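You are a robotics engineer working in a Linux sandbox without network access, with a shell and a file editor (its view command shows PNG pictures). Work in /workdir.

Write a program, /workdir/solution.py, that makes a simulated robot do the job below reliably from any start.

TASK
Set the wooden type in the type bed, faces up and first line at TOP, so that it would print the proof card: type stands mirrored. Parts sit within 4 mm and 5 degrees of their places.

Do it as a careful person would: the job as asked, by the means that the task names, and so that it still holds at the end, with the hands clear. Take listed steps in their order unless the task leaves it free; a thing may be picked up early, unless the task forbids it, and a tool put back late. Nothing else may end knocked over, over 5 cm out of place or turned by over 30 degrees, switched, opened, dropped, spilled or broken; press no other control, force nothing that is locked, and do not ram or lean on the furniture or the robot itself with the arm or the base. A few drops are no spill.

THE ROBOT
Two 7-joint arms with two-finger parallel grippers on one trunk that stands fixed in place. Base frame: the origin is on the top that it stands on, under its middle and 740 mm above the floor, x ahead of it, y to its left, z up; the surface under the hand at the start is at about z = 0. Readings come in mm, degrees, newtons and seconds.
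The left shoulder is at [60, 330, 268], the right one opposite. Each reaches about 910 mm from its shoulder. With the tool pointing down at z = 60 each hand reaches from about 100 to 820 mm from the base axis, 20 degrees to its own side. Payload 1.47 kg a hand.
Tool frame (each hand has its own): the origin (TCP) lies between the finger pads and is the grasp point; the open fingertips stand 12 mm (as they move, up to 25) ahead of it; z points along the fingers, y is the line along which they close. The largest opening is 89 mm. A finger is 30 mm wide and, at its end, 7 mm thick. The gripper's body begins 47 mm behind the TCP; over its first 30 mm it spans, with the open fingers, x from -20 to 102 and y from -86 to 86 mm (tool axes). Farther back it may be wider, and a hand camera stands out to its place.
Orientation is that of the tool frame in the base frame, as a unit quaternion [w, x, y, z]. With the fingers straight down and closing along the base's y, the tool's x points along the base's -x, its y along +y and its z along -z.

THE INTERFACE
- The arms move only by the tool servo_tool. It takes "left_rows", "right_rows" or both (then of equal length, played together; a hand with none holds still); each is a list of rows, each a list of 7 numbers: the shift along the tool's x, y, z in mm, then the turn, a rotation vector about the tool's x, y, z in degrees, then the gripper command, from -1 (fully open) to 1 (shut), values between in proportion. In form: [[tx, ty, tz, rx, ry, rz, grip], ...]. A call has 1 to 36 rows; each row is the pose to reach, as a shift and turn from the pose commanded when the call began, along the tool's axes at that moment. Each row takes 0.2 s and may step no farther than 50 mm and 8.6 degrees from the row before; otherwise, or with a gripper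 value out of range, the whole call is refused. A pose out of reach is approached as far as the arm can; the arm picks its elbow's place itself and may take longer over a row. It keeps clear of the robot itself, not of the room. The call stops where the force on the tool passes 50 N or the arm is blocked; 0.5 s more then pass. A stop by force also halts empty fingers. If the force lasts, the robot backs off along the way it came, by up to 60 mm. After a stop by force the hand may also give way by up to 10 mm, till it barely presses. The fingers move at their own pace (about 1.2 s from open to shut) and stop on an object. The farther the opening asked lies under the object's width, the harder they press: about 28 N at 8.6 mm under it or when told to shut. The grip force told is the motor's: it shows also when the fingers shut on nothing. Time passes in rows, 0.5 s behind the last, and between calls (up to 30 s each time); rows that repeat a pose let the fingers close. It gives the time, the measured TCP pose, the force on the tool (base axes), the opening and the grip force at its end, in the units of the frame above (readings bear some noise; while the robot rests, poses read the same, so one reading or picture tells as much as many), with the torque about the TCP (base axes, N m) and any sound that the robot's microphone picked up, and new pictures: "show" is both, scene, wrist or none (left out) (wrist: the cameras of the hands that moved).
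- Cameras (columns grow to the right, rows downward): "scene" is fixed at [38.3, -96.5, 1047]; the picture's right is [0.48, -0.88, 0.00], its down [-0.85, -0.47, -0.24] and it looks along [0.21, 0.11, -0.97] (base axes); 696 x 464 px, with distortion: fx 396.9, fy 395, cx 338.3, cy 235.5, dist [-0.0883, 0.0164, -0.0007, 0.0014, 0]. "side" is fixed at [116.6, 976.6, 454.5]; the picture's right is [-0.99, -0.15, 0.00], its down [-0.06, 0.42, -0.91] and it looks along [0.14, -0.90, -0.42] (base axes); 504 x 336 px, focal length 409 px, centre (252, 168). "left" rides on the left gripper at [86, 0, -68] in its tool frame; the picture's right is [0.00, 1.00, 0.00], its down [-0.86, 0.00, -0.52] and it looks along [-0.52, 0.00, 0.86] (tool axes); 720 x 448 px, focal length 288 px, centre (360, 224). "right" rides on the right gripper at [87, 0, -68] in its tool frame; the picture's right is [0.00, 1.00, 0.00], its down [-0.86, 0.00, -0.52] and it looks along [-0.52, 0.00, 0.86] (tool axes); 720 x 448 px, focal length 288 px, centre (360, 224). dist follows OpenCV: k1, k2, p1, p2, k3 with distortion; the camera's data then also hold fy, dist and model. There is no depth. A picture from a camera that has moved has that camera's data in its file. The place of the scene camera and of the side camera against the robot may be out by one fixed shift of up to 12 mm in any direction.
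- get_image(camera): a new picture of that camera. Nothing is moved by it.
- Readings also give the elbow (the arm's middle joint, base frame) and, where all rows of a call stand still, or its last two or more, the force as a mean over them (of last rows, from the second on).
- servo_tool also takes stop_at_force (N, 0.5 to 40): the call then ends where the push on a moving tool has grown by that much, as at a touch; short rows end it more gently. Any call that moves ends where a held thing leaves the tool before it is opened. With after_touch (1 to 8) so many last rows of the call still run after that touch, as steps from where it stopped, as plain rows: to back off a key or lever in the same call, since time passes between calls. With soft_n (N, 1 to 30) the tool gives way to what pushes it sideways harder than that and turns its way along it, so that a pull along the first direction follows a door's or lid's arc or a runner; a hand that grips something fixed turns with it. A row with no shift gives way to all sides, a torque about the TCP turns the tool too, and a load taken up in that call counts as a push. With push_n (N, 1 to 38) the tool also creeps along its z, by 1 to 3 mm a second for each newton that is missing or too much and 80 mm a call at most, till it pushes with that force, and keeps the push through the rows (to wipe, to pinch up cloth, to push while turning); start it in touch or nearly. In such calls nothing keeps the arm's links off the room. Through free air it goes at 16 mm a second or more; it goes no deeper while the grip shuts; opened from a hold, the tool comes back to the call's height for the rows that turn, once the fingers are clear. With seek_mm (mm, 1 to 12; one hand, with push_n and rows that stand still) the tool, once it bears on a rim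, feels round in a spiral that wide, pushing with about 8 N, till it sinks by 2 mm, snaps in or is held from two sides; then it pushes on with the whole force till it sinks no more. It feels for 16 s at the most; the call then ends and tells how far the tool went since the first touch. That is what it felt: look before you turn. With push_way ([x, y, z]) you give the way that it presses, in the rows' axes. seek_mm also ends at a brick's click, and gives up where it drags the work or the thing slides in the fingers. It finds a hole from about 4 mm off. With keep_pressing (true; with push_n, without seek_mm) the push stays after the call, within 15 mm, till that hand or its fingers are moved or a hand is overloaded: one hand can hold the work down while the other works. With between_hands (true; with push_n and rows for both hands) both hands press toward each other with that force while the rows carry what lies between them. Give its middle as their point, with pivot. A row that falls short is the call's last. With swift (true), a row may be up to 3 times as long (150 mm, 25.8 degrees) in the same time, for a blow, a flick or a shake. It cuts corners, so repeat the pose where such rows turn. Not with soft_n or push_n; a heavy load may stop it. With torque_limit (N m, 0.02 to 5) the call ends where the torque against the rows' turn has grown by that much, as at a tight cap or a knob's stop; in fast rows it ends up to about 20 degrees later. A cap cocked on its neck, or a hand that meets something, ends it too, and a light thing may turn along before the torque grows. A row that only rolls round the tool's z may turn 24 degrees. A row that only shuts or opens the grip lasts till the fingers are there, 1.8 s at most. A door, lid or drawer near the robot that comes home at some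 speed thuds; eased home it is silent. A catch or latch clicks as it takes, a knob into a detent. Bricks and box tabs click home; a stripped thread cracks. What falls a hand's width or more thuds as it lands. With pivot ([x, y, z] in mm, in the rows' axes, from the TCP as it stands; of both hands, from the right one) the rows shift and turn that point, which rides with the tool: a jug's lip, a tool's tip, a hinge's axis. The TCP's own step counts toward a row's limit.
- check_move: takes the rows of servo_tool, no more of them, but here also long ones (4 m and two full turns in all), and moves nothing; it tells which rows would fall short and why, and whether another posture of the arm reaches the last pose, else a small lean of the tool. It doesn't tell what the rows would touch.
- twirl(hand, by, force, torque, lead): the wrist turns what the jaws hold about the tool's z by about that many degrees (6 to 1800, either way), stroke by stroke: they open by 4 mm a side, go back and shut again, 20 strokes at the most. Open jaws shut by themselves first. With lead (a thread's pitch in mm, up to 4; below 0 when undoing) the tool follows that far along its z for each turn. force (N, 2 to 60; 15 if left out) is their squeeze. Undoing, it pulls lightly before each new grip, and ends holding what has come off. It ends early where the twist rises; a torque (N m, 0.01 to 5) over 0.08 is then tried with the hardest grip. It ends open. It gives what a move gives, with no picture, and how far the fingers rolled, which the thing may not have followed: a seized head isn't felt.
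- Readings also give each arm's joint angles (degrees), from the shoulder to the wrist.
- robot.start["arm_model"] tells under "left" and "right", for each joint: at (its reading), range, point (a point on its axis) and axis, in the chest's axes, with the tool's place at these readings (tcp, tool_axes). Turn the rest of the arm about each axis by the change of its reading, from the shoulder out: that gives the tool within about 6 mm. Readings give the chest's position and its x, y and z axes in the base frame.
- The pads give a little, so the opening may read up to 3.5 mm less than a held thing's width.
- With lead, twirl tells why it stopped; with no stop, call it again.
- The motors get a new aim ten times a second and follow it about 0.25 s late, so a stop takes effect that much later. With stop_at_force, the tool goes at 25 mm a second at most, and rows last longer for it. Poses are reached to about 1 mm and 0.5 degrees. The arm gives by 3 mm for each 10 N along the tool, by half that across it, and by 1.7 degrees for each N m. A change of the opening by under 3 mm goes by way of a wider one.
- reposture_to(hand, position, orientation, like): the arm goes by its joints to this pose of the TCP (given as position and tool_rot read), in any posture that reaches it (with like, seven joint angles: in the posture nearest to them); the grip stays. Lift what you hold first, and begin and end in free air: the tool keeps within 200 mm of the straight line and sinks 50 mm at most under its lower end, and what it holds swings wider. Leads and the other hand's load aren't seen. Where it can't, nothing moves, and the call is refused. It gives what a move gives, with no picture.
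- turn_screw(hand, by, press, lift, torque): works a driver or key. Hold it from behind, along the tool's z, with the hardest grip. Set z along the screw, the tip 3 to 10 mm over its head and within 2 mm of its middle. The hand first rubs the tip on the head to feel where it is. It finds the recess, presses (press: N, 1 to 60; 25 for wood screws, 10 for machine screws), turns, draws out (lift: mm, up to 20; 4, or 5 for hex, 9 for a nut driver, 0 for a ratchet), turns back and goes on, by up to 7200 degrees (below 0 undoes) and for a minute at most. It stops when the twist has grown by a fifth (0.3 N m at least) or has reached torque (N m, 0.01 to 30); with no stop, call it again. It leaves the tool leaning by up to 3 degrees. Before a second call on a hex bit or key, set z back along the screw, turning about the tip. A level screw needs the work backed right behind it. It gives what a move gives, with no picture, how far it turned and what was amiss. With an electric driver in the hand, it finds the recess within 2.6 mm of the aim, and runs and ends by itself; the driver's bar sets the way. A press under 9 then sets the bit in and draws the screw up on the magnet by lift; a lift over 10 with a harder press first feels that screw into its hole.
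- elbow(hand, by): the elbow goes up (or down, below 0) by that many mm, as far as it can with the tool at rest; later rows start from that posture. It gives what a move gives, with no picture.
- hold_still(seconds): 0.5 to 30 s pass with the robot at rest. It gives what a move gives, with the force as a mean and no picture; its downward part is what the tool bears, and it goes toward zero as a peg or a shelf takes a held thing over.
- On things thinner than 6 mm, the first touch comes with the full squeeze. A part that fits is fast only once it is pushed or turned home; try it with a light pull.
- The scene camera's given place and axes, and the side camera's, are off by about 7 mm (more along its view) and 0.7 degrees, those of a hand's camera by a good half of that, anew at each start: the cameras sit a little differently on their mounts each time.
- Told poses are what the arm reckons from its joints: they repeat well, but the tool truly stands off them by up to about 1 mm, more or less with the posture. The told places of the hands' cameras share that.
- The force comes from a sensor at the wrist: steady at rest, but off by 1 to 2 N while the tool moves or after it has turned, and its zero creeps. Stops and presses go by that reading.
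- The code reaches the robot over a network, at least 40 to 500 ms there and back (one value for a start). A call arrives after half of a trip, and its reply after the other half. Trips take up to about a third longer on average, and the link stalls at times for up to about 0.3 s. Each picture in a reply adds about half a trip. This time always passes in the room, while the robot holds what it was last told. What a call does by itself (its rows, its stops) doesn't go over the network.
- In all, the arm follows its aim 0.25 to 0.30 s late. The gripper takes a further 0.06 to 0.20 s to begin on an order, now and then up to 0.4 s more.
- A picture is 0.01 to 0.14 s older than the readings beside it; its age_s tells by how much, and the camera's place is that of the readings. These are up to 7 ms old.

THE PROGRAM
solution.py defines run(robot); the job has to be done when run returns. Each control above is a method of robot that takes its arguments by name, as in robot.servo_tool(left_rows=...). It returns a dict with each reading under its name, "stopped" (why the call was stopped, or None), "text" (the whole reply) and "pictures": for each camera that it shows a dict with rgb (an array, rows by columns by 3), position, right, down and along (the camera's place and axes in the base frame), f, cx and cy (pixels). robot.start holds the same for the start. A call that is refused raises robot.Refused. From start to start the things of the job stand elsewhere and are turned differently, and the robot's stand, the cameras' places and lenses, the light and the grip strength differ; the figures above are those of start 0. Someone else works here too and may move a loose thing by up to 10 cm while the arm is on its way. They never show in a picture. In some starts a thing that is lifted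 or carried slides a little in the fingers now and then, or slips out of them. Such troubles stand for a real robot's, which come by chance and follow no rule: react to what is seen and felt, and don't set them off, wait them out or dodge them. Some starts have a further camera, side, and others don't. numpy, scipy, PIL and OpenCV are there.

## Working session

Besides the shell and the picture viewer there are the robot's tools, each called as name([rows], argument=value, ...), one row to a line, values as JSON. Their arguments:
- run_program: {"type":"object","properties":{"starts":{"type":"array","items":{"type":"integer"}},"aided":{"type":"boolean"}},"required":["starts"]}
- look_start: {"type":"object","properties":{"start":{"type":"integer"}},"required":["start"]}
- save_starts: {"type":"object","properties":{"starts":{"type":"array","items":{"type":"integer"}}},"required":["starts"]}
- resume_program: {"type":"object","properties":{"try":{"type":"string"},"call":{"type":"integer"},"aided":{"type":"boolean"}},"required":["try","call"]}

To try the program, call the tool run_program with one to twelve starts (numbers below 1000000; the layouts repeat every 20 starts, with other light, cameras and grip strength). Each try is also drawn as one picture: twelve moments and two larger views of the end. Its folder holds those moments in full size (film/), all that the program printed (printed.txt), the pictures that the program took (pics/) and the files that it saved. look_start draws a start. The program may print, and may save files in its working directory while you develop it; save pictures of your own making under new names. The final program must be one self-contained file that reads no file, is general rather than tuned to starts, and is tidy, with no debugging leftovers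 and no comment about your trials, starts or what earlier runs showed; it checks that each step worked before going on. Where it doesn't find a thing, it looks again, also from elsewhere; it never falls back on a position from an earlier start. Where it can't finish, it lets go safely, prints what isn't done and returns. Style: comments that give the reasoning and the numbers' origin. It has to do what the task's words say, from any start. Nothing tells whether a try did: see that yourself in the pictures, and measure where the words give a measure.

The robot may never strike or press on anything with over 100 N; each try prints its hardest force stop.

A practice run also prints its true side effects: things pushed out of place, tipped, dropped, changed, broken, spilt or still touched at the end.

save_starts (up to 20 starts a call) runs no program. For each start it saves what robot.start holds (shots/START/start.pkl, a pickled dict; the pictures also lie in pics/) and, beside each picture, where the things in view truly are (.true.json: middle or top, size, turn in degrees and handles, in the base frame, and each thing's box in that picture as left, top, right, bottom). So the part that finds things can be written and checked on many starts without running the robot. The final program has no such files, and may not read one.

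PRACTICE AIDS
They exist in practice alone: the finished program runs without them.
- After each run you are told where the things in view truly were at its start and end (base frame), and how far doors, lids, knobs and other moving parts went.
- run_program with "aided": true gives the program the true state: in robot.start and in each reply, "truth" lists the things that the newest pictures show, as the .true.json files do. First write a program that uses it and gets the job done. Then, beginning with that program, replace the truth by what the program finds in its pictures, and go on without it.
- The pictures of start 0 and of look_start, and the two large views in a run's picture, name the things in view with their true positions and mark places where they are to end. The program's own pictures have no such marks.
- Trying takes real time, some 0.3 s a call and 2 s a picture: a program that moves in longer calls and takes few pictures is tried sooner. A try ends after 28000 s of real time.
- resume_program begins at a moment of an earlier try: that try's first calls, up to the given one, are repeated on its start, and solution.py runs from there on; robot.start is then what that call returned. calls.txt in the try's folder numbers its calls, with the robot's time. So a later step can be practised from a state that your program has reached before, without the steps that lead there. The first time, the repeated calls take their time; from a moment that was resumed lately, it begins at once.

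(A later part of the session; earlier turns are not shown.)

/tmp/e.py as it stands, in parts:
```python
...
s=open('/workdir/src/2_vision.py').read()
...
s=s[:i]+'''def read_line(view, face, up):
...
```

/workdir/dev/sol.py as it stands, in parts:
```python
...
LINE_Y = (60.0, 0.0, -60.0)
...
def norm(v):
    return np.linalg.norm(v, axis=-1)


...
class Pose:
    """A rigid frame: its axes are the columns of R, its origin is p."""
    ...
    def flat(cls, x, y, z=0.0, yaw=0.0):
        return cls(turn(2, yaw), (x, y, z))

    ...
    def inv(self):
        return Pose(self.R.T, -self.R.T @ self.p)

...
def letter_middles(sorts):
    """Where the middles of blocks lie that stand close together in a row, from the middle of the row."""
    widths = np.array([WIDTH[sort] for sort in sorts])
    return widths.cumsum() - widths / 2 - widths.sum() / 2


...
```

run_program(starts=[221,224,225,227,228,230,232,233,234,236,237,239], aided=false)

```text
start 221: the program ran to its end; ended at 814 s after 403 calls; force stops 0; side effects: none; picture: runs/018_start221/film.png
truly, at the start (base frame, mm): letter c type block middle [250.0, -144.0, 12.0], turned 63.0 degrees; letter r type block middle [170.0, 477.0, 12.0], turned -79.0 degrees; letter a type block middle [462.0, -88.0, 12.0], turned 40.0 degrees; letter f type block middle [353.0, -64.0, 12.0], turned 95.0 degrees; letter t type block middle [366.0, 342.0, 12.0], turned -71.0 degrees; letter w type block middle [218.0, 318.0, 12.0], turned -152.0 degrees; letter i type block middle [185.0, 21.0, 12.0], turned -102.0 degrees; letter t type block middle [95.0, -195.0, 12.0], turned 17.0 degrees; letter h type block middle [419.0, 287.0, 12.0], turned -180.0 degrees; heart type block middle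 [430.0, 478.0, 12.0], turned -174.0 degrees; letter h type block middle [139.0, -74.0, 12.0], turned 119.0 degrees; letter e type block middle [153.0, 148.0, 12.0], turned 124.0 degrees; letter a type block middle [353.0, 492.0, 12.0], turned 66.0 degrees; letter r type block middle [515.0, 414.0, 12.0], turned -160.0 degrees; letter t type block middle [259.0, -284.0, 12.0], turned -43.0 degrees; proof card middle [599.0, 131.0, 107.0], turned -92.0 degrees
truly, at the end (base frame, mm): letter c type block middle [389.0, 69.0, 18.0], turned -90.0 degrees; letter r type block middle [269.0, 163.0, 18.0], turned -90.0 degrees; letter a type block middle [269.0, 130.0, 18.0], turned -90.0 degrees; letter f type block middle [389.0, 166.0, 18.0], turned -90.0 degrees; letter t type block middle [389.0, 193.0, 18.0], turned -90.0 degrees; letter w type block middle [329.0, 73.0, 18.0], turned -90.0 degrees; letter i type block middle [329.0, 104.0, 18.0], turned -90.0 degrees; letter t type block middle [329.0, 126.0, 18.0], turned -90.0 degrees; letter h type block middle [329.0, 156.0, 18.0], turned -90.0 degrees; heart type block middle [329.0, 192.0, 18.0], turned -90.0 degrees; letter h type block middle [269.0, 68.0, 18.0], turned -90.0 degrees; letter e type block middle [269.0, 98.0, 18.0], turned -90.0 degrees; letter a type block middle [389.0, 136.0, 18.0], turned -90.0 degrees; letter r type block middle [389.0, 101.0, 18.0], turned -90.0 degrees; letter t type block middle [269.0, 193.0, 18.0], turned -90.0 degrees
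The proof reads: CRAFT / WITH(heart) / HEART
The A has slipped out of the fingers.
All lines are set and proofread.

start 224: the program ran to its end; ended at 851 s after 487 calls; force stops 0; side effects: none; picture: runs/018_start224/film.png
truly, at the start (base frame, mm): letter c type block middle [116.0, -233.0, 12.0], turned -173.0 degrees; letter r type block middle [187.0, 537.0, 12.0], turned -80.0 degrees; letter a type block middle [387.0, -71.0, 12.0], turned 152.0 degrees; letter f type block middle [193.0, -156.0, 12.0], turned 70.0 degrees; letter t type block middle [434.0, 467.0, 12.0], turned -37.0 degrees; letter w type block middle [280.0, 297.0, 12.0], turned 142.0 degrees; letter i type block middle [366.0, -138.0, 12.0], turned -46.0 degrees; letter t type block middle [600.0, -77.0, 12.0], turned 39.0 degrees; letter h type block middle [157.0, 422.0, 12.0], turned 124.0 degrees; heart type block middle [543.0, 367.0, 12.0], turned -149.0 degrees; letter h type block middle [396.0, -302.0, 12.0], turned 36.0 degrees; letter e type block middle [470.0, 215.0, 12.0], turned -10.0 degrees; letter a type block middle [207.0, -10.0, 12.0], turned 155.0 degrees; letter r type block middle [311.0, 441.0, 12.0], turned 179.0 degrees; letter t type block middle [322.0, -52.0, 12.0], turned 90.0 degrees; proof card middle [595.0, 167.0, 107.0], turned -87.0 degrees
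truly, at the end (base frame, mm): letter c type block middle [389.0, 69.0, 18.0], turned -90.0 degrees; letter r type block middle [389.0, 101.0, 18.0], turned -90.0 degrees; letter a type block middle [389.0, 136.0, 18.0], turned -90.0 degrees; letter f type block middle [389.0, 166.0, 18.0], turned -90.0 degrees; letter t type block middle [269.0, 193.0, 18.0], turned -90.0 degrees; letter w type block middle [329.0, 72.0, 18.0], turned -90.0 degrees; letter i type block middle [329.0, 104.0, 18.0], turned -90.0 degrees; letter t type block middle [329.0, 126.0, 18.0], turned -90.0 degrees; letter h type block middle [329.0, 156.0, 18.0], turned -90.0 degrees; heart type block middle [329.0, 192.0, 18.0], turned -90.0 degrees; letter h type block middle [269.0, 68.0, 18.0], turned -90.0 degrees; letter e type block middle [269.0, 98.0, 18.0], turned -90.0 degrees; letter a type block middle [269.0, 129.0, 18.0], turned -90.0 degrees; letter r type block middle [269.0, 163.0, 18.0], turned -90.0 degrees; letter t type block middle [389.0, 193.0, 18.0], turned -90.0 degrees
The proof reads: CRAFT / WITH(heart) / HEART
The T has slipped out of the fingers.
The E has slipped out of the fingers.
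The W has slipped out of the fingers.
All lines are set and proofread.

start 225: the program ran to its end; ended at 796 s after 375 calls; force stops 0; side effects: none; picture: runs/018_start225/film.png
truly, at the start (base frame, mm): letter c type block middle [385.0, 180.0, 12.0], turned 173.0 degrees; letter r type block middle [429.0, 296.0, 12.0], turned 35.0 degrees; letter a type block middle [435.0, -170.0, 12.0], turned -169.0 degrees; letter f type block middle [564.0, -256.0, 12.0], turned 70.0 degrees; letter t type block middle [479.0, 194.0, 12.0], turned 126.0 degrees; letter w type block middle [334.0, 326.0, 12.0], turned 135.0 degrees; letter i type block middle [166.0, -80.0, 12.0], turned -44.0 degrees; letter t type block middle [122.0, -236.0, 12.0], turned -49.0 degrees; letter h type block middle [516.0, 407.0, 12.0], turned 19.0 degrees; heart type block middle [289.0, 196.0, 12.0], turned 91.0 degrees; letter h type block middle [248.0, -217.0, 12.0], turned -37.0 degrees; letter e type block middle [210.0, 204.0, 12.0], turned -84.0 degrees; letter a type block middle [346.0, 402.0, 12.0], turned -3.0 degrees; letter r type block middle [83.0, 59.0, 12.0], turned 41.0 degrees; letter t type block middle [491.0, 17.0, 12.0], turned -121.0 degrees; proof card middle [621.0, 70.0, 107.0], turned -87.0 degrees
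truly, at the end (base frame, mm): letter c type block middle [389.0, -31.0, 18.0], turned -90.0 degrees; letter r type block middle [269.0, 63.0, 18.0], turned -90.0 degrees; letter a type block middle [269.0, 29.0, 18.0], turned -90.0 degrees; letter f type block middle [389.0, 66.0, 18.0], turned -90.0 degrees; letter t type block middle [329.0, 26.0, 18.0], turned -90.0 degrees; letter w type block middle [329.0, -28.0, 18.0], turned -90.0 degrees; letter i type block middle [329.0, 4.0, 18.0], turned -90.0 degrees; letter t type block middle [269.0, 93.0, 18.0], turned -90.0 degrees; letter h type block middle [329.0, 56.0, 18.0], turned -90.0 degrees; heart type block middle [329.0, 92.0, 18.0], turned -90.0 degrees; letter h type block middle [269.0, -32.0, 18.0], turned -90.0 degrees; letter e type block middle [269.0, -2.0, 18.0], turned -90.0 degrees; letter a type block middle [389.0, 34.0, 18.0], turned -90.0 degrees; letter r type block middle [389.0, 1.0, 18.0], turned -90.0 degrees; letter t type block middle [389.0, 93.0, 18.0], turned -90.0 degrees
The proof reads: CRAFT / WITH(heart) / HEART
All lines are set and proofread.

start 227: the program ran to its end; ended at 675 s after 357 calls; force stops 0; side effects: none; picture: runs/018_start227/film.png
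truly, at the start (base frame, mm): letter c type block middle [97.0, 223.0, 12.0], turned 142.0 degrees; letter r type block middle [428.0, 337.0, 12.0], turned 105.0 degrees; letter a type block middle [256.0, -34.0, 12.0], turned 51.0 degrees; letter f type block middle [98.0, 70.0, 12.0], turned -4.0 degrees; letter t type block middle [196.0, 364.0, 12.0], turned -82.0 degrees; letter w type block middle [542.0, 362.0, 12.0], turned -147.0 degrees; letter i type block middle [267.0, 318.0, 12.0], turned 96.0 degrees; letter t type block middle [159.0, 267.0, 12.0], turned -45.0 degrees; letter h type block middle [478.0, 410.0, 12.0], turned -105.0 degrees; heart type block middle [390.0, 454.0, 12.0], turned -77.0 degrees; letter h type block middle [143.0, -6.0, 12.0], turned 65.0 degrees; letter e type block middle [629.0, 223.0, 12.0], turned -77.0 degrees; letter a type block middle [510.0, 236.0, 12.0], turned -77.0 degrees; letter r type block middle [573.0, 303.0, 12.0], turned -20.0 degrees; letter t type block middle [210.0, -117.0, 12.0], turned -179.0 degrees; proof card middle [473.0, -47.0, 107.0], turned -130.0 degrees
truly, at the end (base frame, mm): letter c type block middle [324.0, 57.0, 18.0], turned -135.0 degrees; letter r type block middle [346.0, 79.0, 18.0], turned -135.0 degrees; letter a type block middle [370.0, 102.0, 18.0], turned -135.0 degrees; letter f type block middle [392.0, 125.0, 18.0], turned -135.0 degrees; letter t type block middle [327.0, 229.0, 18.0], turned -135.0 degrees; letter w type block middle [284.0, 101.0, 18.0], turned -135.0 degrees; letter i type block middle [306.0, 124.0, 18.0], turned 45.0 degrees; letter t type block middle [322.0, 139.0, 18.0], turned -135.0 degrees; letter h type block middle [343.0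, 161.0, 18.0], turned -135.0 degrees; heart type block middle [368.0, 186.0, 18.0], turned -135.0 degrees; letter h type block middle [239.0, 141.0, 18.0], turned -135.0 degrees; letter e type block middle [260.0, 162.0, 18.0], turned -135.0 degrees; letter a type block middle [282.0, 184.0, 18.0], turned -135.0 degrees; letter r type block middle [306.0, 208.0, 18.0], turned -135.0 degrees; letter t type block middle [411.0, 144.0, 18.0], turned -135.0 degrees
The proof reads: CRAFT / WITH(heart) / HEART
All lines are set and proofread.

start 228: the program ran to its end; ended at 708 s after 360 calls; force stops 0; side effects: none; picture: runs/018_start228/film.png
truly, at the start (base frame, mm): letter c type block middle [400.0, 248.0, 12.0], turned -89.0 degrees; letter r type block middle [311.0, 325.0, 12.0], turned 15.0 degrees; letter a type block middle [271.0, -123.0, 12.0], turned 12.0 degrees; letter f type block middle [398.0, -244.0, 12.0], turned -157.0 degrees; letter t type block middle [387.0, -62.0, 12.0], turned 120.0 degrees; letter w type block middle [159.0, 272.0, 12.0], turned -40.0 degrees; letter i type block middle [238.0, -216.0, 12.0], turned -39.0 degrees; letter t type block middle [200.0, -45.0, 12.0], turned -165.0 degrees; letter h type block middle [432.0, 479.0, 12.0], turned 114.0 degrees; heart type block middle [465.0, 342.0, 12.0], turned 177.0 degrees; letter h type block middle [112.0, -30.0, 12.0], turned 102.0 degrees; letter e type block middle [395.0, 403.0, 12.0], turned 84.0 degrees; letter a type block middle [519.0, 213.0, 12.0], turned -170.0 degrees; letter r type block middle [160.0, 50.0, 12.0], turned -137.0 degrees; letter t type block middle [321.0, -232.0, 12.0], turned -177.0 degrees; proof card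 middle [572.0, -14.0, 107.0], turned -101.0 degrees
truly, at the end (base frame, mm): letter c type block middle [389.0, 19.0, 18.0], turned -90.0 degrees; letter r type block middle [389.0, 51.0, 18.0], turned -90.0 degrees; letter a type block middle [269.0, 80.0, 18.0], turned -91.0 degrees; letter f type block middle [389.0, 116.0, 18.0], turned -90.0 degrees; letter t type block middle [389.0, 143.0, 18.0], turned -90.0 degrees; letter w type block middle [329.0, 23.0, 18.0], turned -90.0 degrees; letter i type block middle [329.0, 54.0, 18.0], turned -90.0 degrees; letter t type block middle [269.0, 143.0, 18.0], turned -90.0 degrees; letter h type block middle [269.0, 18.0, 18.0], turned -90.0 degrees; heart type block middle [329.0, 142.0, 18.0], turned -90.0 degrees; letter h type block middle [329.0, 106.0, 18.0], turned -90.0 degrees; letter e type block middle [269.0, 48.0, 18.0], turned -90.0 degrees; letter a type block middle [389.0, 84.0, 18.0], turned -90.0 degrees; letter r type block middle [269.0, 113.0, 18.0], turned -90.0 degrees; letter t type block middle [329.0, 76.0, 18.0], turned -90.0 degrees
The proof reads: CRAFT / WITH(heart) / HEART
All lines are set and proofread.

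start 230: the program ran to its end; ended at 739 s after 380 calls; force stops 0; side effects: none; picture: runs/018_start230/film.png
truly, at the start (base frame, mm): letter c type block middle [306.0, -93.0, 12.0], turned -82.0 degrees; letter r type block middle [162.0, 100.0, 12.0], turned 108.0 degrees; letter a type block middle [373.0, -94.0, 12.0], turned -99.0 degrees; letter f type block middle [435.0, -170.0, 12.0], turned -79.0 degrees; letter t type block middle [482.0, 445.0, 12.0], turned 8.0 degrees; letter w type block middle [173.0, 462.0, 12.0], turned 117.0 degrees; letter i type block middle [226.0, -70.0, 12.0], turned 107.0 degrees; letter t type block middle [279.0, -232.0, 12.0], turned -102.0 degrees; letter h type block middle [194.0, 295.0, 12.0], turned 87.0 degrees; heart type block middle [551.0, 334.0, 12.0], turned 99.0 degrees; letter h type block middle [344.0, -337.0, 12.0], turned 106.0 degrees; letter e type block middle [173.0, 44.0, 12.0], turned -86.0 degrees; letter a type block middle [412.0, 306.0, 12.0], turned 173.0 degrees; letter r type block middle [221.0, 216.0, 12.0], turned -11.0 degrees; letter t type block middle [277.0, -345.0, 12.0], turned -101.0 degrees; proof card middle [607.0, 131.0, 107.0], turned -89.0 degrees
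truly, at the end (base frame, mm): letter c type block middle [389.0, 19.0, 18.0], turned -90.0 degrees; letter r type block middle [269.0, 113.0, 18.0], turned -90.0 degrees; letter a type block middle [389.0, 85.0, 18.0], turned -90.0 degrees; letter f type block middle [389.0, 116.0, 18.0], turned -90.0 degrees; letter t type block middle [269.0, 143.0, 18.0], turned -90.0 degrees; letter w type block middle [329.0, 23.0, 18.0], turned -90.0 degrees; letter i type block middle [329.0, 54.0, 18.0], turned 90.0 degrees; letter t type block middle [389.0, 143.0, 18.0], turned -90.0 degrees; letter h type block middle [329.0, 106.0, 18.0], turned -90.0 degrees; heart type block middle [329.0, 142.0, 18.0], turned -90.0 degrees; letter h type block middle [269.0, 18.0, 18.0], turned -90.0 degrees; letter e type block middle [269.0, 48.0, 18.0], turned -90.0 degrees; letter a type block middle [269.0, 78.0, 18.0], turned -90.0 degrees; letter r type block middle [389.0, 51.0, 18.0], turned -90.0 degrees; letter t type block middle [329.0, 76.0, 18.0], turned -90.0 degrees
The proof reads: CRAFT / WITH(heart) / HEART
All lines are set and proofread.

start 232: the program ran to its end; ended at 773 s after 443 calls; force stops 0; side effects: none; picture: runs/018_start232/film.png
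truly, at the start (base frame, mm): letter c type block middle [84.0, -196.0, 12.0], turned -60.0 degrees; letter r type block middle [482.0, 111.0, 12.0], turned -76.0 degrees; letter a type block middle [425.0, -511.0, 12.0], turned 5.0 degrees; letter f type block middle [312.0, -287.0, 12.0], turned -159.0 degrees; letter t type block middle [242.0, 344.0, 12.0], turned -26.0 degrees; letter w type block middle [405.0, 202.0, 12.0], turned 97.0 degrees; letter i type block middle [396.0, -406.0, 12.0], turned -82.0 degrees; letter t type block middle [3.0, -421.0, 12.0], turned 119.0 degrees; letter h type block middle [127.0, 5.0, 12.0], turned 83.0 degrees; heart type block middle [164.0, 260.0, 12.0], turned -58.0 degrees; letter h type block middle [267.0, -420.0, 12.0], turned 82.0 degrees; letter e type block middle [84.0, -131.0, 12.0], turned 152.0 degrees; letter a type block middle [92.0, 151.0, 12.0], turned 105.0 degrees; letter r type block middle [414.0, 124.0, 12.0], turned 105.0 degrees; letter t type block middle [519.0, -363.0, 12.0], turned -174.0 degrees; proof card middle [564.0, -121.0, 107.0], turned -84.0 degrees
truly, at the end (base frame, mm): letter c type block middle [339.0, -181.0, 18.0], turned -90.0 degrees; letter r type block middle [219.0, -87.0, 18.0], turned -90.0 degrees; letter a type block middle [339.0, -114.0, 18.0], turned -90.0 degrees; letter f type block middle [339.0, -84.0, 18.0], turned -90.0 degrees; letter t type block middle [279.0, -124.0, 18.0], turned -90.0 degrees; letter w type block middle [279.0, -178.0, 18.0], turned -90.0 degrees; letter i type block middle [279.0, -146.0, 18.0], turned -90.0 degrees; letter t type block middle [219.0, -57.0, 18.0], turned -90.0 degrees; letter h type block middle [219.0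, -182.0, 18.0], turned -90.0 degrees; heart type block middle [279.0, -58.0, 18.0], turned -90.0 degrees; letter h type block middle [279.0, -94.0, 18.0], turned -90.0 degrees; letter e type block middle [219.0, -152.0, 18.0], turned -90.0 degrees; letter a type block middle [219.0, -120.0, 18.0], turned -90.0 degrees; letter r type block middle [339.0, -149.0, 18.0], turned -90.0 degrees; letter t type block middle [339.0, -57.0, 18.0], turned -90.0 degrees
The proof reads: CRAFT / WITH(heart) / HEART
All lines are set and proofread.

start 233: the program ran to its end; ended at 691 s after 370 calls; force stops 0; side effects: none; picture: runs/018_start233/film.png
truly, at the start (base frame, mm): letter c type block middle [145.0, 5.0, 12.0], turned -67.0 degrees; letter r type block middle [491.0, 368.0, 12.0], turned 149.0 degrees; letter a type block middle [361.0, -397.0, 12.0], turned 115.0 degrees; letter f type block middle [287.0, -339.0, 12.0], turned -53.0 degrees; letter t type block middle [379.0, 397.0, 12.0], turned 127.0 degrees; letter w type block middle [326.0, 245.0, 12.0], turned -164.0 degrees; letter i type block middle [167.0, -209.0, 12.0], turned -179.0 degrees; letter t type block middle [388.0, -142.0, 12.0], turned 160.0 degrees; letter h type block middle [229.0, 316.0, 12.0], turned -137.0 degrees; heart type block middle [428.0, 261.0, 12.0], turned -7.0 degrees; letter h type block middle [276.0, -153.0, 12.0], turned -57.0 degrees; letter e type block middle [347.0, 174.0, 12.0], turned -110.0 degrees; letter a type block middle [187.0, 225.0, 12.0], turned -47.0 degrees; letter r type block middle [576.0, 286.0, 12.0], turned -35.0 degrees; letter t type block middle [447.0, -201.0, 12.0], turned 44.0 degrees; proof card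 middle [582.0, 56.0, 107.0], turned -102.0 degrees
truly, at the end (base frame, mm): letter c type block middle [389.0, -31.0, 18.0], turned -90.0 degrees; letter r type block middle [389.0, 1.0, 18.0], turned -90.0 degrees; letter a type block middle [389.0, 35.0, 18.0], turned -90.0 degrees; letter f type block middle [389.0, 66.0, 18.0], turned -90.0 degrees; letter t type block middle [329.0, 26.0, 18.0], turned -90.0 degrees; letter w type block middle [329.0, -28.0, 18.0], turned -90.0 degrees; letter i type block middle [329.0, 4.0, 18.0], turned -90.0 degrees; letter t type block middle [389.0, 93.0, 18.0], turned -90.0 degrees; letter h type block middle [329.0, 56.0, 18.0], turned -90.0 degrees; heart type block middle [329.0, 92.0, 18.0], turned -90.0 degrees; letter h type block middle [269.0, -32.0, 18.0], turned -90.0 degrees; letter e type block middle [269.0, -2.0, 18.0], turned -90.0 degrees; letter a type block middle [269.0, 30.0, 18.0], turned -90.0 degrees; letter r type block middle [269.0, 63.0, 18.0], turned -90.0 degrees; letter t type block middle [269.0, 93.0, 18.0], turned -90.0 degrees
The proof reads: CRAFT / WITH(heart) / HEART
All lines are set and proofread.

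start 234: the program ran to its end; ended at 721 s after 386 calls; force stops 0; side effects: none; picture: runs/018_start234/film.png
truly, at the start (base frame, mm): letter c type block middle [303.0, -462.0, 12.0], turned 110.0 degrees; letter r type block middle [325.0, 210.0, 12.0], turned 9.0 degrees; letter a type block middle [270.0, -281.0, 12.0], turned 32.0 degrees; letter f type block middle [264.0, 163.0, 12.0], turned 141.0 degrees; letter t type block middle [457.0, 158.0, 12.0], turned 81.0 degrees; letter w type block middle [399.0, 293.0, 12.0], turned 28.0 degrees; letter i type block middle [562.0, -320.0, 12.0], turned -134.0 degrees; letter t type block middle [463.0, -235.0, 12.0], turned 131.0 degrees; letter h type block middle [365.0, 378.0, 12.0], turned 72.0 degrees; heart type block middle [62.0, 159.0, 12.0], turned -74.0 degrees; letter h type block middle [334.0, -318.0, 12.0], turned -84.0 degrees; letter e type block middle [475.0, 263.0, 12.0], turned -109.0 degrees; letter a type block middle [150.0, 234.0, 12.0], turned 164.0 degrees; letter r type block middle [147.0, 53.0, 12.0], turned 136.0 degrees; letter t type block middle [440.0, -347.0, 12.0], turned -8.0 degrees; proof card middle [600.0, -8.0, 107.0], turned -80.0 degrees
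truly, at the end (base frame, mm): letter c type block middle [389.0, -81.0, 18.0], turned -90.0 degrees; letter r type block middle [389.0, -49.0, 18.0], turned -90.0 degrees; letter a type block middle [269.0, -21.0, 18.0], turned -90.0 degrees; letter f type block middle [389.0, 16.0, 18.0], turned -90.0 degrees; letter t type block middle [329.0, -24.0, 18.0], turned -90.0 degrees; letter w type block middle [329.0, -77.0, 18.0], turned -90.0 degrees; letter i type block middle [329.0, -46.0, 18.0], turned -90.0 degrees; letter t type block middle [389.0, 43.0, 18.0], turned -90.0 degrees; letter h type block middle [329.0, 6.0, 18.0], turned -90.0 degrees; heart type block middle [329.0, 42.0, 18.0], turned -90.0 degrees; letter h type block middle [269.0, -82.0, 18.0], turned -90.0 degrees; letter e type block middle [269.0, -52.0, 18.0], turned -90.0 degrees; letter a type block middle [389.0, -14.0, 18.0], turned -90.0 degrees; letter r type block middle [269.0, 13.0, 18.0], turned -90.0 degrees; letter t type block middle [269.0, 43.0, 18.0], turned -90.0 degrees
The proof reads: CRAFT / WITH(heart) / HEART
All lines are set and proofread.

start 236: the program ran to its end; ended at 664 s after 356 calls; force stops 0; side effects: none; picture: runs/018_start236/film.png
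truly, at the start (base frame, mm): letter c type block middle [212.0, -273.0, 12.0], turned -56.0 degrees; letter r type block middle [167.0, 24.0, 12.0], turned 64.0 degrees; letter a type block middle [309.0, -334.0, 12.0], turned 147.0 degrees; letter f type block middle [539.0, -324.0, 12.0], turned -74.0 degrees; letter t type block middle [471.0, 91.0, 12.0], turned -128.0 degrees; letter w type block middle [477.0, 205.0, 12.0], turned -111.0 degrees; letter i type block middle [479.0, -101.0, 12.0], turned -75.0 degrees; letter t type block middle [460.0, -470.0, 12.0], turned -58.0 degrees; letter h type block middle [336.0, 316.0, 12.0], turned -84.0 degrees; heart type block middle [304.0, 147.0, 12.0], turned -133.0 degrees; letter h type block middle [410.0, -319.0, 12.0], turned -136.0 degrees; letter e type block middle [363.0, 158.0, 12.0], turned -171.0 degrees; letter a type block middle [427.0, 313.0, 12.0], turned -76.0 degrees; letter r type block middle [245.0, 214.0, 12.0], turned 162.0 degrees; letter t type block middle [367.0, -490.0, 12.0], turned -65.0 degrees; proof card middle [624.0, -56.0, 107.0], turned -89.0 degrees
truly, at the end (base frame, mm): letter c type block middle [389.0, -131.0, 18.0], turned -90.0 degrees; letter r type block middle [269.0, -37.0, 18.0], turned -90.0 degrees; letter a type block middle [269.0, -71.0, 18.0], turned -89.0 degrees; letter f type block middle [389.0, -34.0, 18.0], turned -90.0 degrees; letter t type block middle [329.0, -74.0, 18.0], turned -90.0 degrees; letter w type block middle [329.0, -127.0, 18.0], turned -90.0 degrees; letter i type block middle [329.0, -96.0, 18.0], turned -90.0 degrees; letter t type block middle [269.0, -7.0, 18.0], turned -90.0 degrees; letter h type block middle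 [329.0, -44.0, 18.0], turned -90.0 degrees; heart type block middle [329.0, -8.0, 18.0], turned -90.0 degrees; letter h type block middle [269.0, -132.0, 18.0], turned -90.0 degrees; letter e type block middle [269.0, -102.0, 18.0], turned -90.0 degrees; letter a type block middle [389.0, -65.0, 18.0], turned -90.0 degrees; letter r type block middle [389.0, -99.0, 18.0], turned -90.0 degrees; letter t type block middle [389.0, -7.0, 18.0], turned -90.0 degrees
The proof reads: CRAFT / WITH(heart) / HEART
All lines are set and proofread.

start 237: the program ran to its end; ended at 629 s after 355 calls; force stops 0; side effects: none; picture: runs/018_start237/film.png
truly, at the start (base frame, mm): letter c type block middle [438.0, -257.0, 12.0], turned -38.0 degrees; letter r type block middle [187.0, 8.0, 12.0], turned 53.0 degrees; letter a type block middle [374.0, -405.0, 12.0], turned 113.0 degrees; letter f type block middle [472.0, -196.0, 12.0], turned -10.0 degrees; letter t type block middle [428.0, 117.0, 12.0], turned -87.0 degrees; letter w type block middle [115.0, 3.0, 12.0], turned -27.0 degrees; letter i type block middle [458.0, -68.0, 12.0], turned 9.0 degrees; letter t type block middle [181.0, -93.0, 12.0], turned -107.0 degrees; letter h type block middle [233.0, 111.0, 12.0], turned -83.0 degrees; heart type block middle [361.0, 227.0, 12.0], turned 159.0 degrees; letter h type block middle [246.0, -308.0, 12.0], turned 137.0 degrees; letter e type block middle [462.0, -7.0, 12.0], turned 6.0 degrees; letter a type block middle [196.0, -201.0, 12.0], turned 119.0 degrees; letter r type block middle [371.0, 161.0, 12.0], turned -12.0 degrees; letter t type block middle [227.0, -460.0, 12.0], turned 53.0 degrees; proof card middle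 [601.0, -134.0, 107.0], turned -95.0 degrees
truly, at the end (base frame, mm): letter c type block middle [389.0, -131.0, 18.0], turned -90.0 degrees; letter r type block middle [389.0, -99.0, 18.0], turned -90.0 degrees; letter a type block middle [389.0, -65.0, 18.0], turned -90.0 degrees; letter f type block middle [389.0, -34.0, 18.0], turned -90.0 degrees; letter t type block middle [269.0, -7.0, 18.0], turned -90.0 degrees; letter w type block middle [329.0, -127.0, 18.0], turned -90.0 degrees; letter i type block middle [329.0, -96.0, 18.0], turned -90.0 degrees; letter t type block middle [389.0, -7.0, 18.0], turned -90.0 degrees; letter h type block middle [269.0, -132.0, 18.0], turned -90.0 degrees; heart type block middle [329.0, -8.0, 18.0], turned -90.0 degrees; letter h type block middle [329.0, -44.0, 18.0], turned -90.0 degrees; letter e type block middle [269.0, -102.0, 18.0], turned -90.0 degrees; letter a type block middle [269.0, -72.0, 18.0], turned -90.0 degrees; letter r type block middle [269.0, -37.0, 18.0], turned -90.0 degrees; letter t type block middle [329.0, -74.0, 18.0], turned -90.0 degrees
The proof reads: CRAFT / WITH(heart) / HEART
All lines are set and proofread.

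start 239: the program ran to its end; ended at 736 s after 390 calls; force stops 0; side effects: none; picture: runs/018_start239/film.png
truly, at the start (base frame, mm): letter c type block middle [282.0, -269.0, 12.0], turned 169.0 degrees; letter r type block middle [471.0, 229.0, 12.0], turned 26.0 degrees; letter a type block middle [114.0, -484.0, 12.0], turned -22.0 degrees; letter f type block middle [255.0, -354.0, 12.0], turned 175.0 degrees; letter t type block middle [174.0, -111.0, 12.0], turned 157.0 degrees; letter w type block middle [311.0, 275.0, 12.0], turned -72.0 degrees; letter i type block middle [358.0, -280.0, 12.0], turned -66.0 degrees; letter t type block middle [462.0, -268.0, 12.0], turned -89.0 degrees; letter h type block middle [149.0, 219.0, 12.0], turned -161.0 degrees; heart type block middle [87.0, 41.0, 12.0], turned -38.0 degrees; letter h type block middle [519.0, -204.0, 12.0], turned -120.0 degrees; letter e type block middle [225.0, 183.0, 12.0], turned 152.0 degrees; letter a type block middle [417.0, 297.0, 12.0], turned 97.0 degrees; letter r type block middle [285.0, 147.0, 12.0], turned 38.0 degrees; letter t type block middle [459.0, -415.0, 12.0], turned 144.0 degrees; proof card middle [559.0, 15.0, 107.0], turned -97.0 degrees
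truly, at the end (base frame, mm): letter c type block middle [389.0, -131.0, 18.0], turned -90.0 degrees; letter r type block middle [389.0, -99.0, 18.0], turned -90.0 degrees; letter a type block middle [389.0, -64.0, 18.0], turned -90.0 degrees; letter f type block middle [389.0, -34.0, 18.0], turned -90.0 degrees; letter t type block middle [389.0, -7.0, 18.0], turned -90.0 degrees; letter w type block middle [329.0, -128.0, 18.0], turned -90.0 degrees; letter i type block middle [329.0, -96.0, 18.0], turned -90.0 degrees; letter t type block middle [269.0, -7.0, 18.0], turned -90.0 degrees; letter h type block middle [329.0, -44.0, 18.0], turned -90.0 degrees; heart type block middle [329.0, -8.0, 18.0], turned -90.0 degrees; letter h type block middle [269.0, -132.0, 18.0], turned -90.0 degrees; letter e type block middle [269.0, -102.0, 18.0], turned -90.0 degrees; letter a type block middle [269.0, -71.0, 18.0], turned -90.0 degrees; letter r type block middle [269.0, -37.0, 18.0], turned -90.0 degrees; letter t type block middle [329.0, -74.0, 18.0], turned -90.0 degrees
The proof reads: CRAFT / WITH(heart) / HEART
All lines are set and proofread.
```

```bash
cd /workdir/dev; cat > t24.py <<'E'
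from sol import *
# true end places of run 018 (y of each letter per line; x was 389/329/269, or 339/279/219, z 18 throughout)
R={221:(130,[69,101,136,166,193],[73,104,126,156,192],[68,98,130,163,193]),
224:(130,[69,101,136,166,193],[72,104,126,156,192],[68,98,129,163,193]),
225:(30,[-31,1,34,66,93],[-28,4,26,56,92],[-32,-2,29,63,93]),
228:(80,[19,51,84,116,143],[23,54,76,106,142],[18,48,80,113,143]),
230:(80,[19,51,85,116,143],[23,54,76,106,142],[18,48,78,113,143]),
232:(-120,[-181,-149,-114,-84,-57],[-178,-146,-124,-94,-58],[-182,-152,-120,-87,-57]),
233:(30,[-31,1,35,66,93],[-28,4,26,56,92],[-32,-2,30,63,93]),
234:(-20,[-81,-49,-14,16,43],[-77,-46,-24,6,42],[-82,-52,-21,13,43]),
236:(-70,[-131,-99,-65,-34,-7],[-127,-96,-74,-44,-8],[-132,-102,-71,-37,-7]),
237:(-70,[-131,-99,-65,-34,-7],[-127,-96,-74,-44,-8],[-132,-102,-72,-37,-7]),
239:(-70,[-131,-99,-64,-34,-7],[-128,-96,-74,-44,-8],[-132,-102,-71,-37,-7])}
L=('CRAFT','WITH*','HEART')
for s,(by,*ys) in R.items(): print(s,max(abs(np.array(y)-by-letter_middles(l)).max() for y,l in zip(ys,L)))
P=[[(324,57),(346,79),(370,102),(392,125),(411,144)],[(284,101),(306,124),(322,139),(343,161),(368,186)],[(239,141),(260,162),(282,184),(306,208),(327,229)]]
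bed=Pose.flat(324.5,142,0,-135)
print(227,max(norm(bed.inv((*p,0))[:2]-(-x,y)) for ps,l,y in zip(P,L,LINE_Y) for p,x in zip(ps,letter_middles(l))))
E
python t24.py; cd ..; cmp solution.py runs/018_start224/solution.py && echo same; ls runs/018_start224/pics | tail -4
python - <<'E'
import glob,cv2,numpy as np
ims=[]
for d in sorted(glob.glob('/workdir/runs/018_*')):
    f=sorted(glob.glob(d+'/pics/*.png'))[-1];im=cv2.resize(cv2.imread(f)[:,110:610],None,fx=.75,fy=.75);cv2.putText(im,d[-3:]+' '+f.split('/')[-1],(5,18),0,.55,(0,255,255),2);ims.append(im)
cv2.imwrite('/workdir/out/s.png',np.vstack([np.hstack(ims[i:i+4]) for i in (0,4,8)]))
E
```

```text
221 1.5
224 1.5
225 1.5
228 1.5
230 1.5
232 1.5
233 1.5
234 1.5
236 1.5
237 1.5
239 1.5
227 1.607054436322425
same
527_left.json
527_left.png
531_left.json
531_left.png
```

View /workdir/out/s.png

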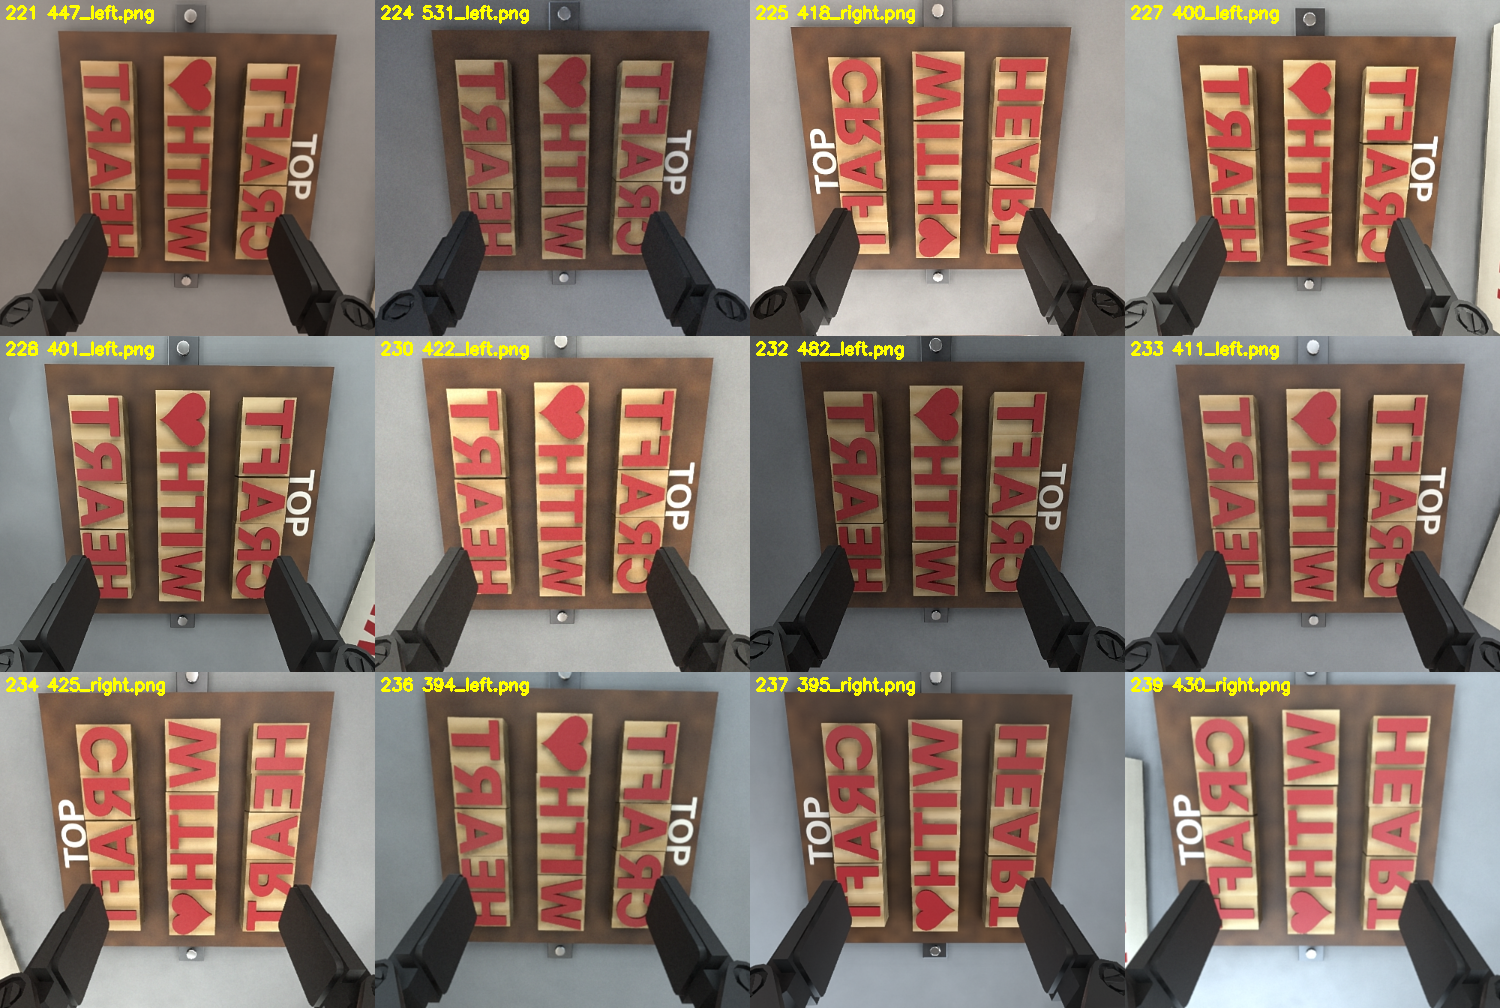

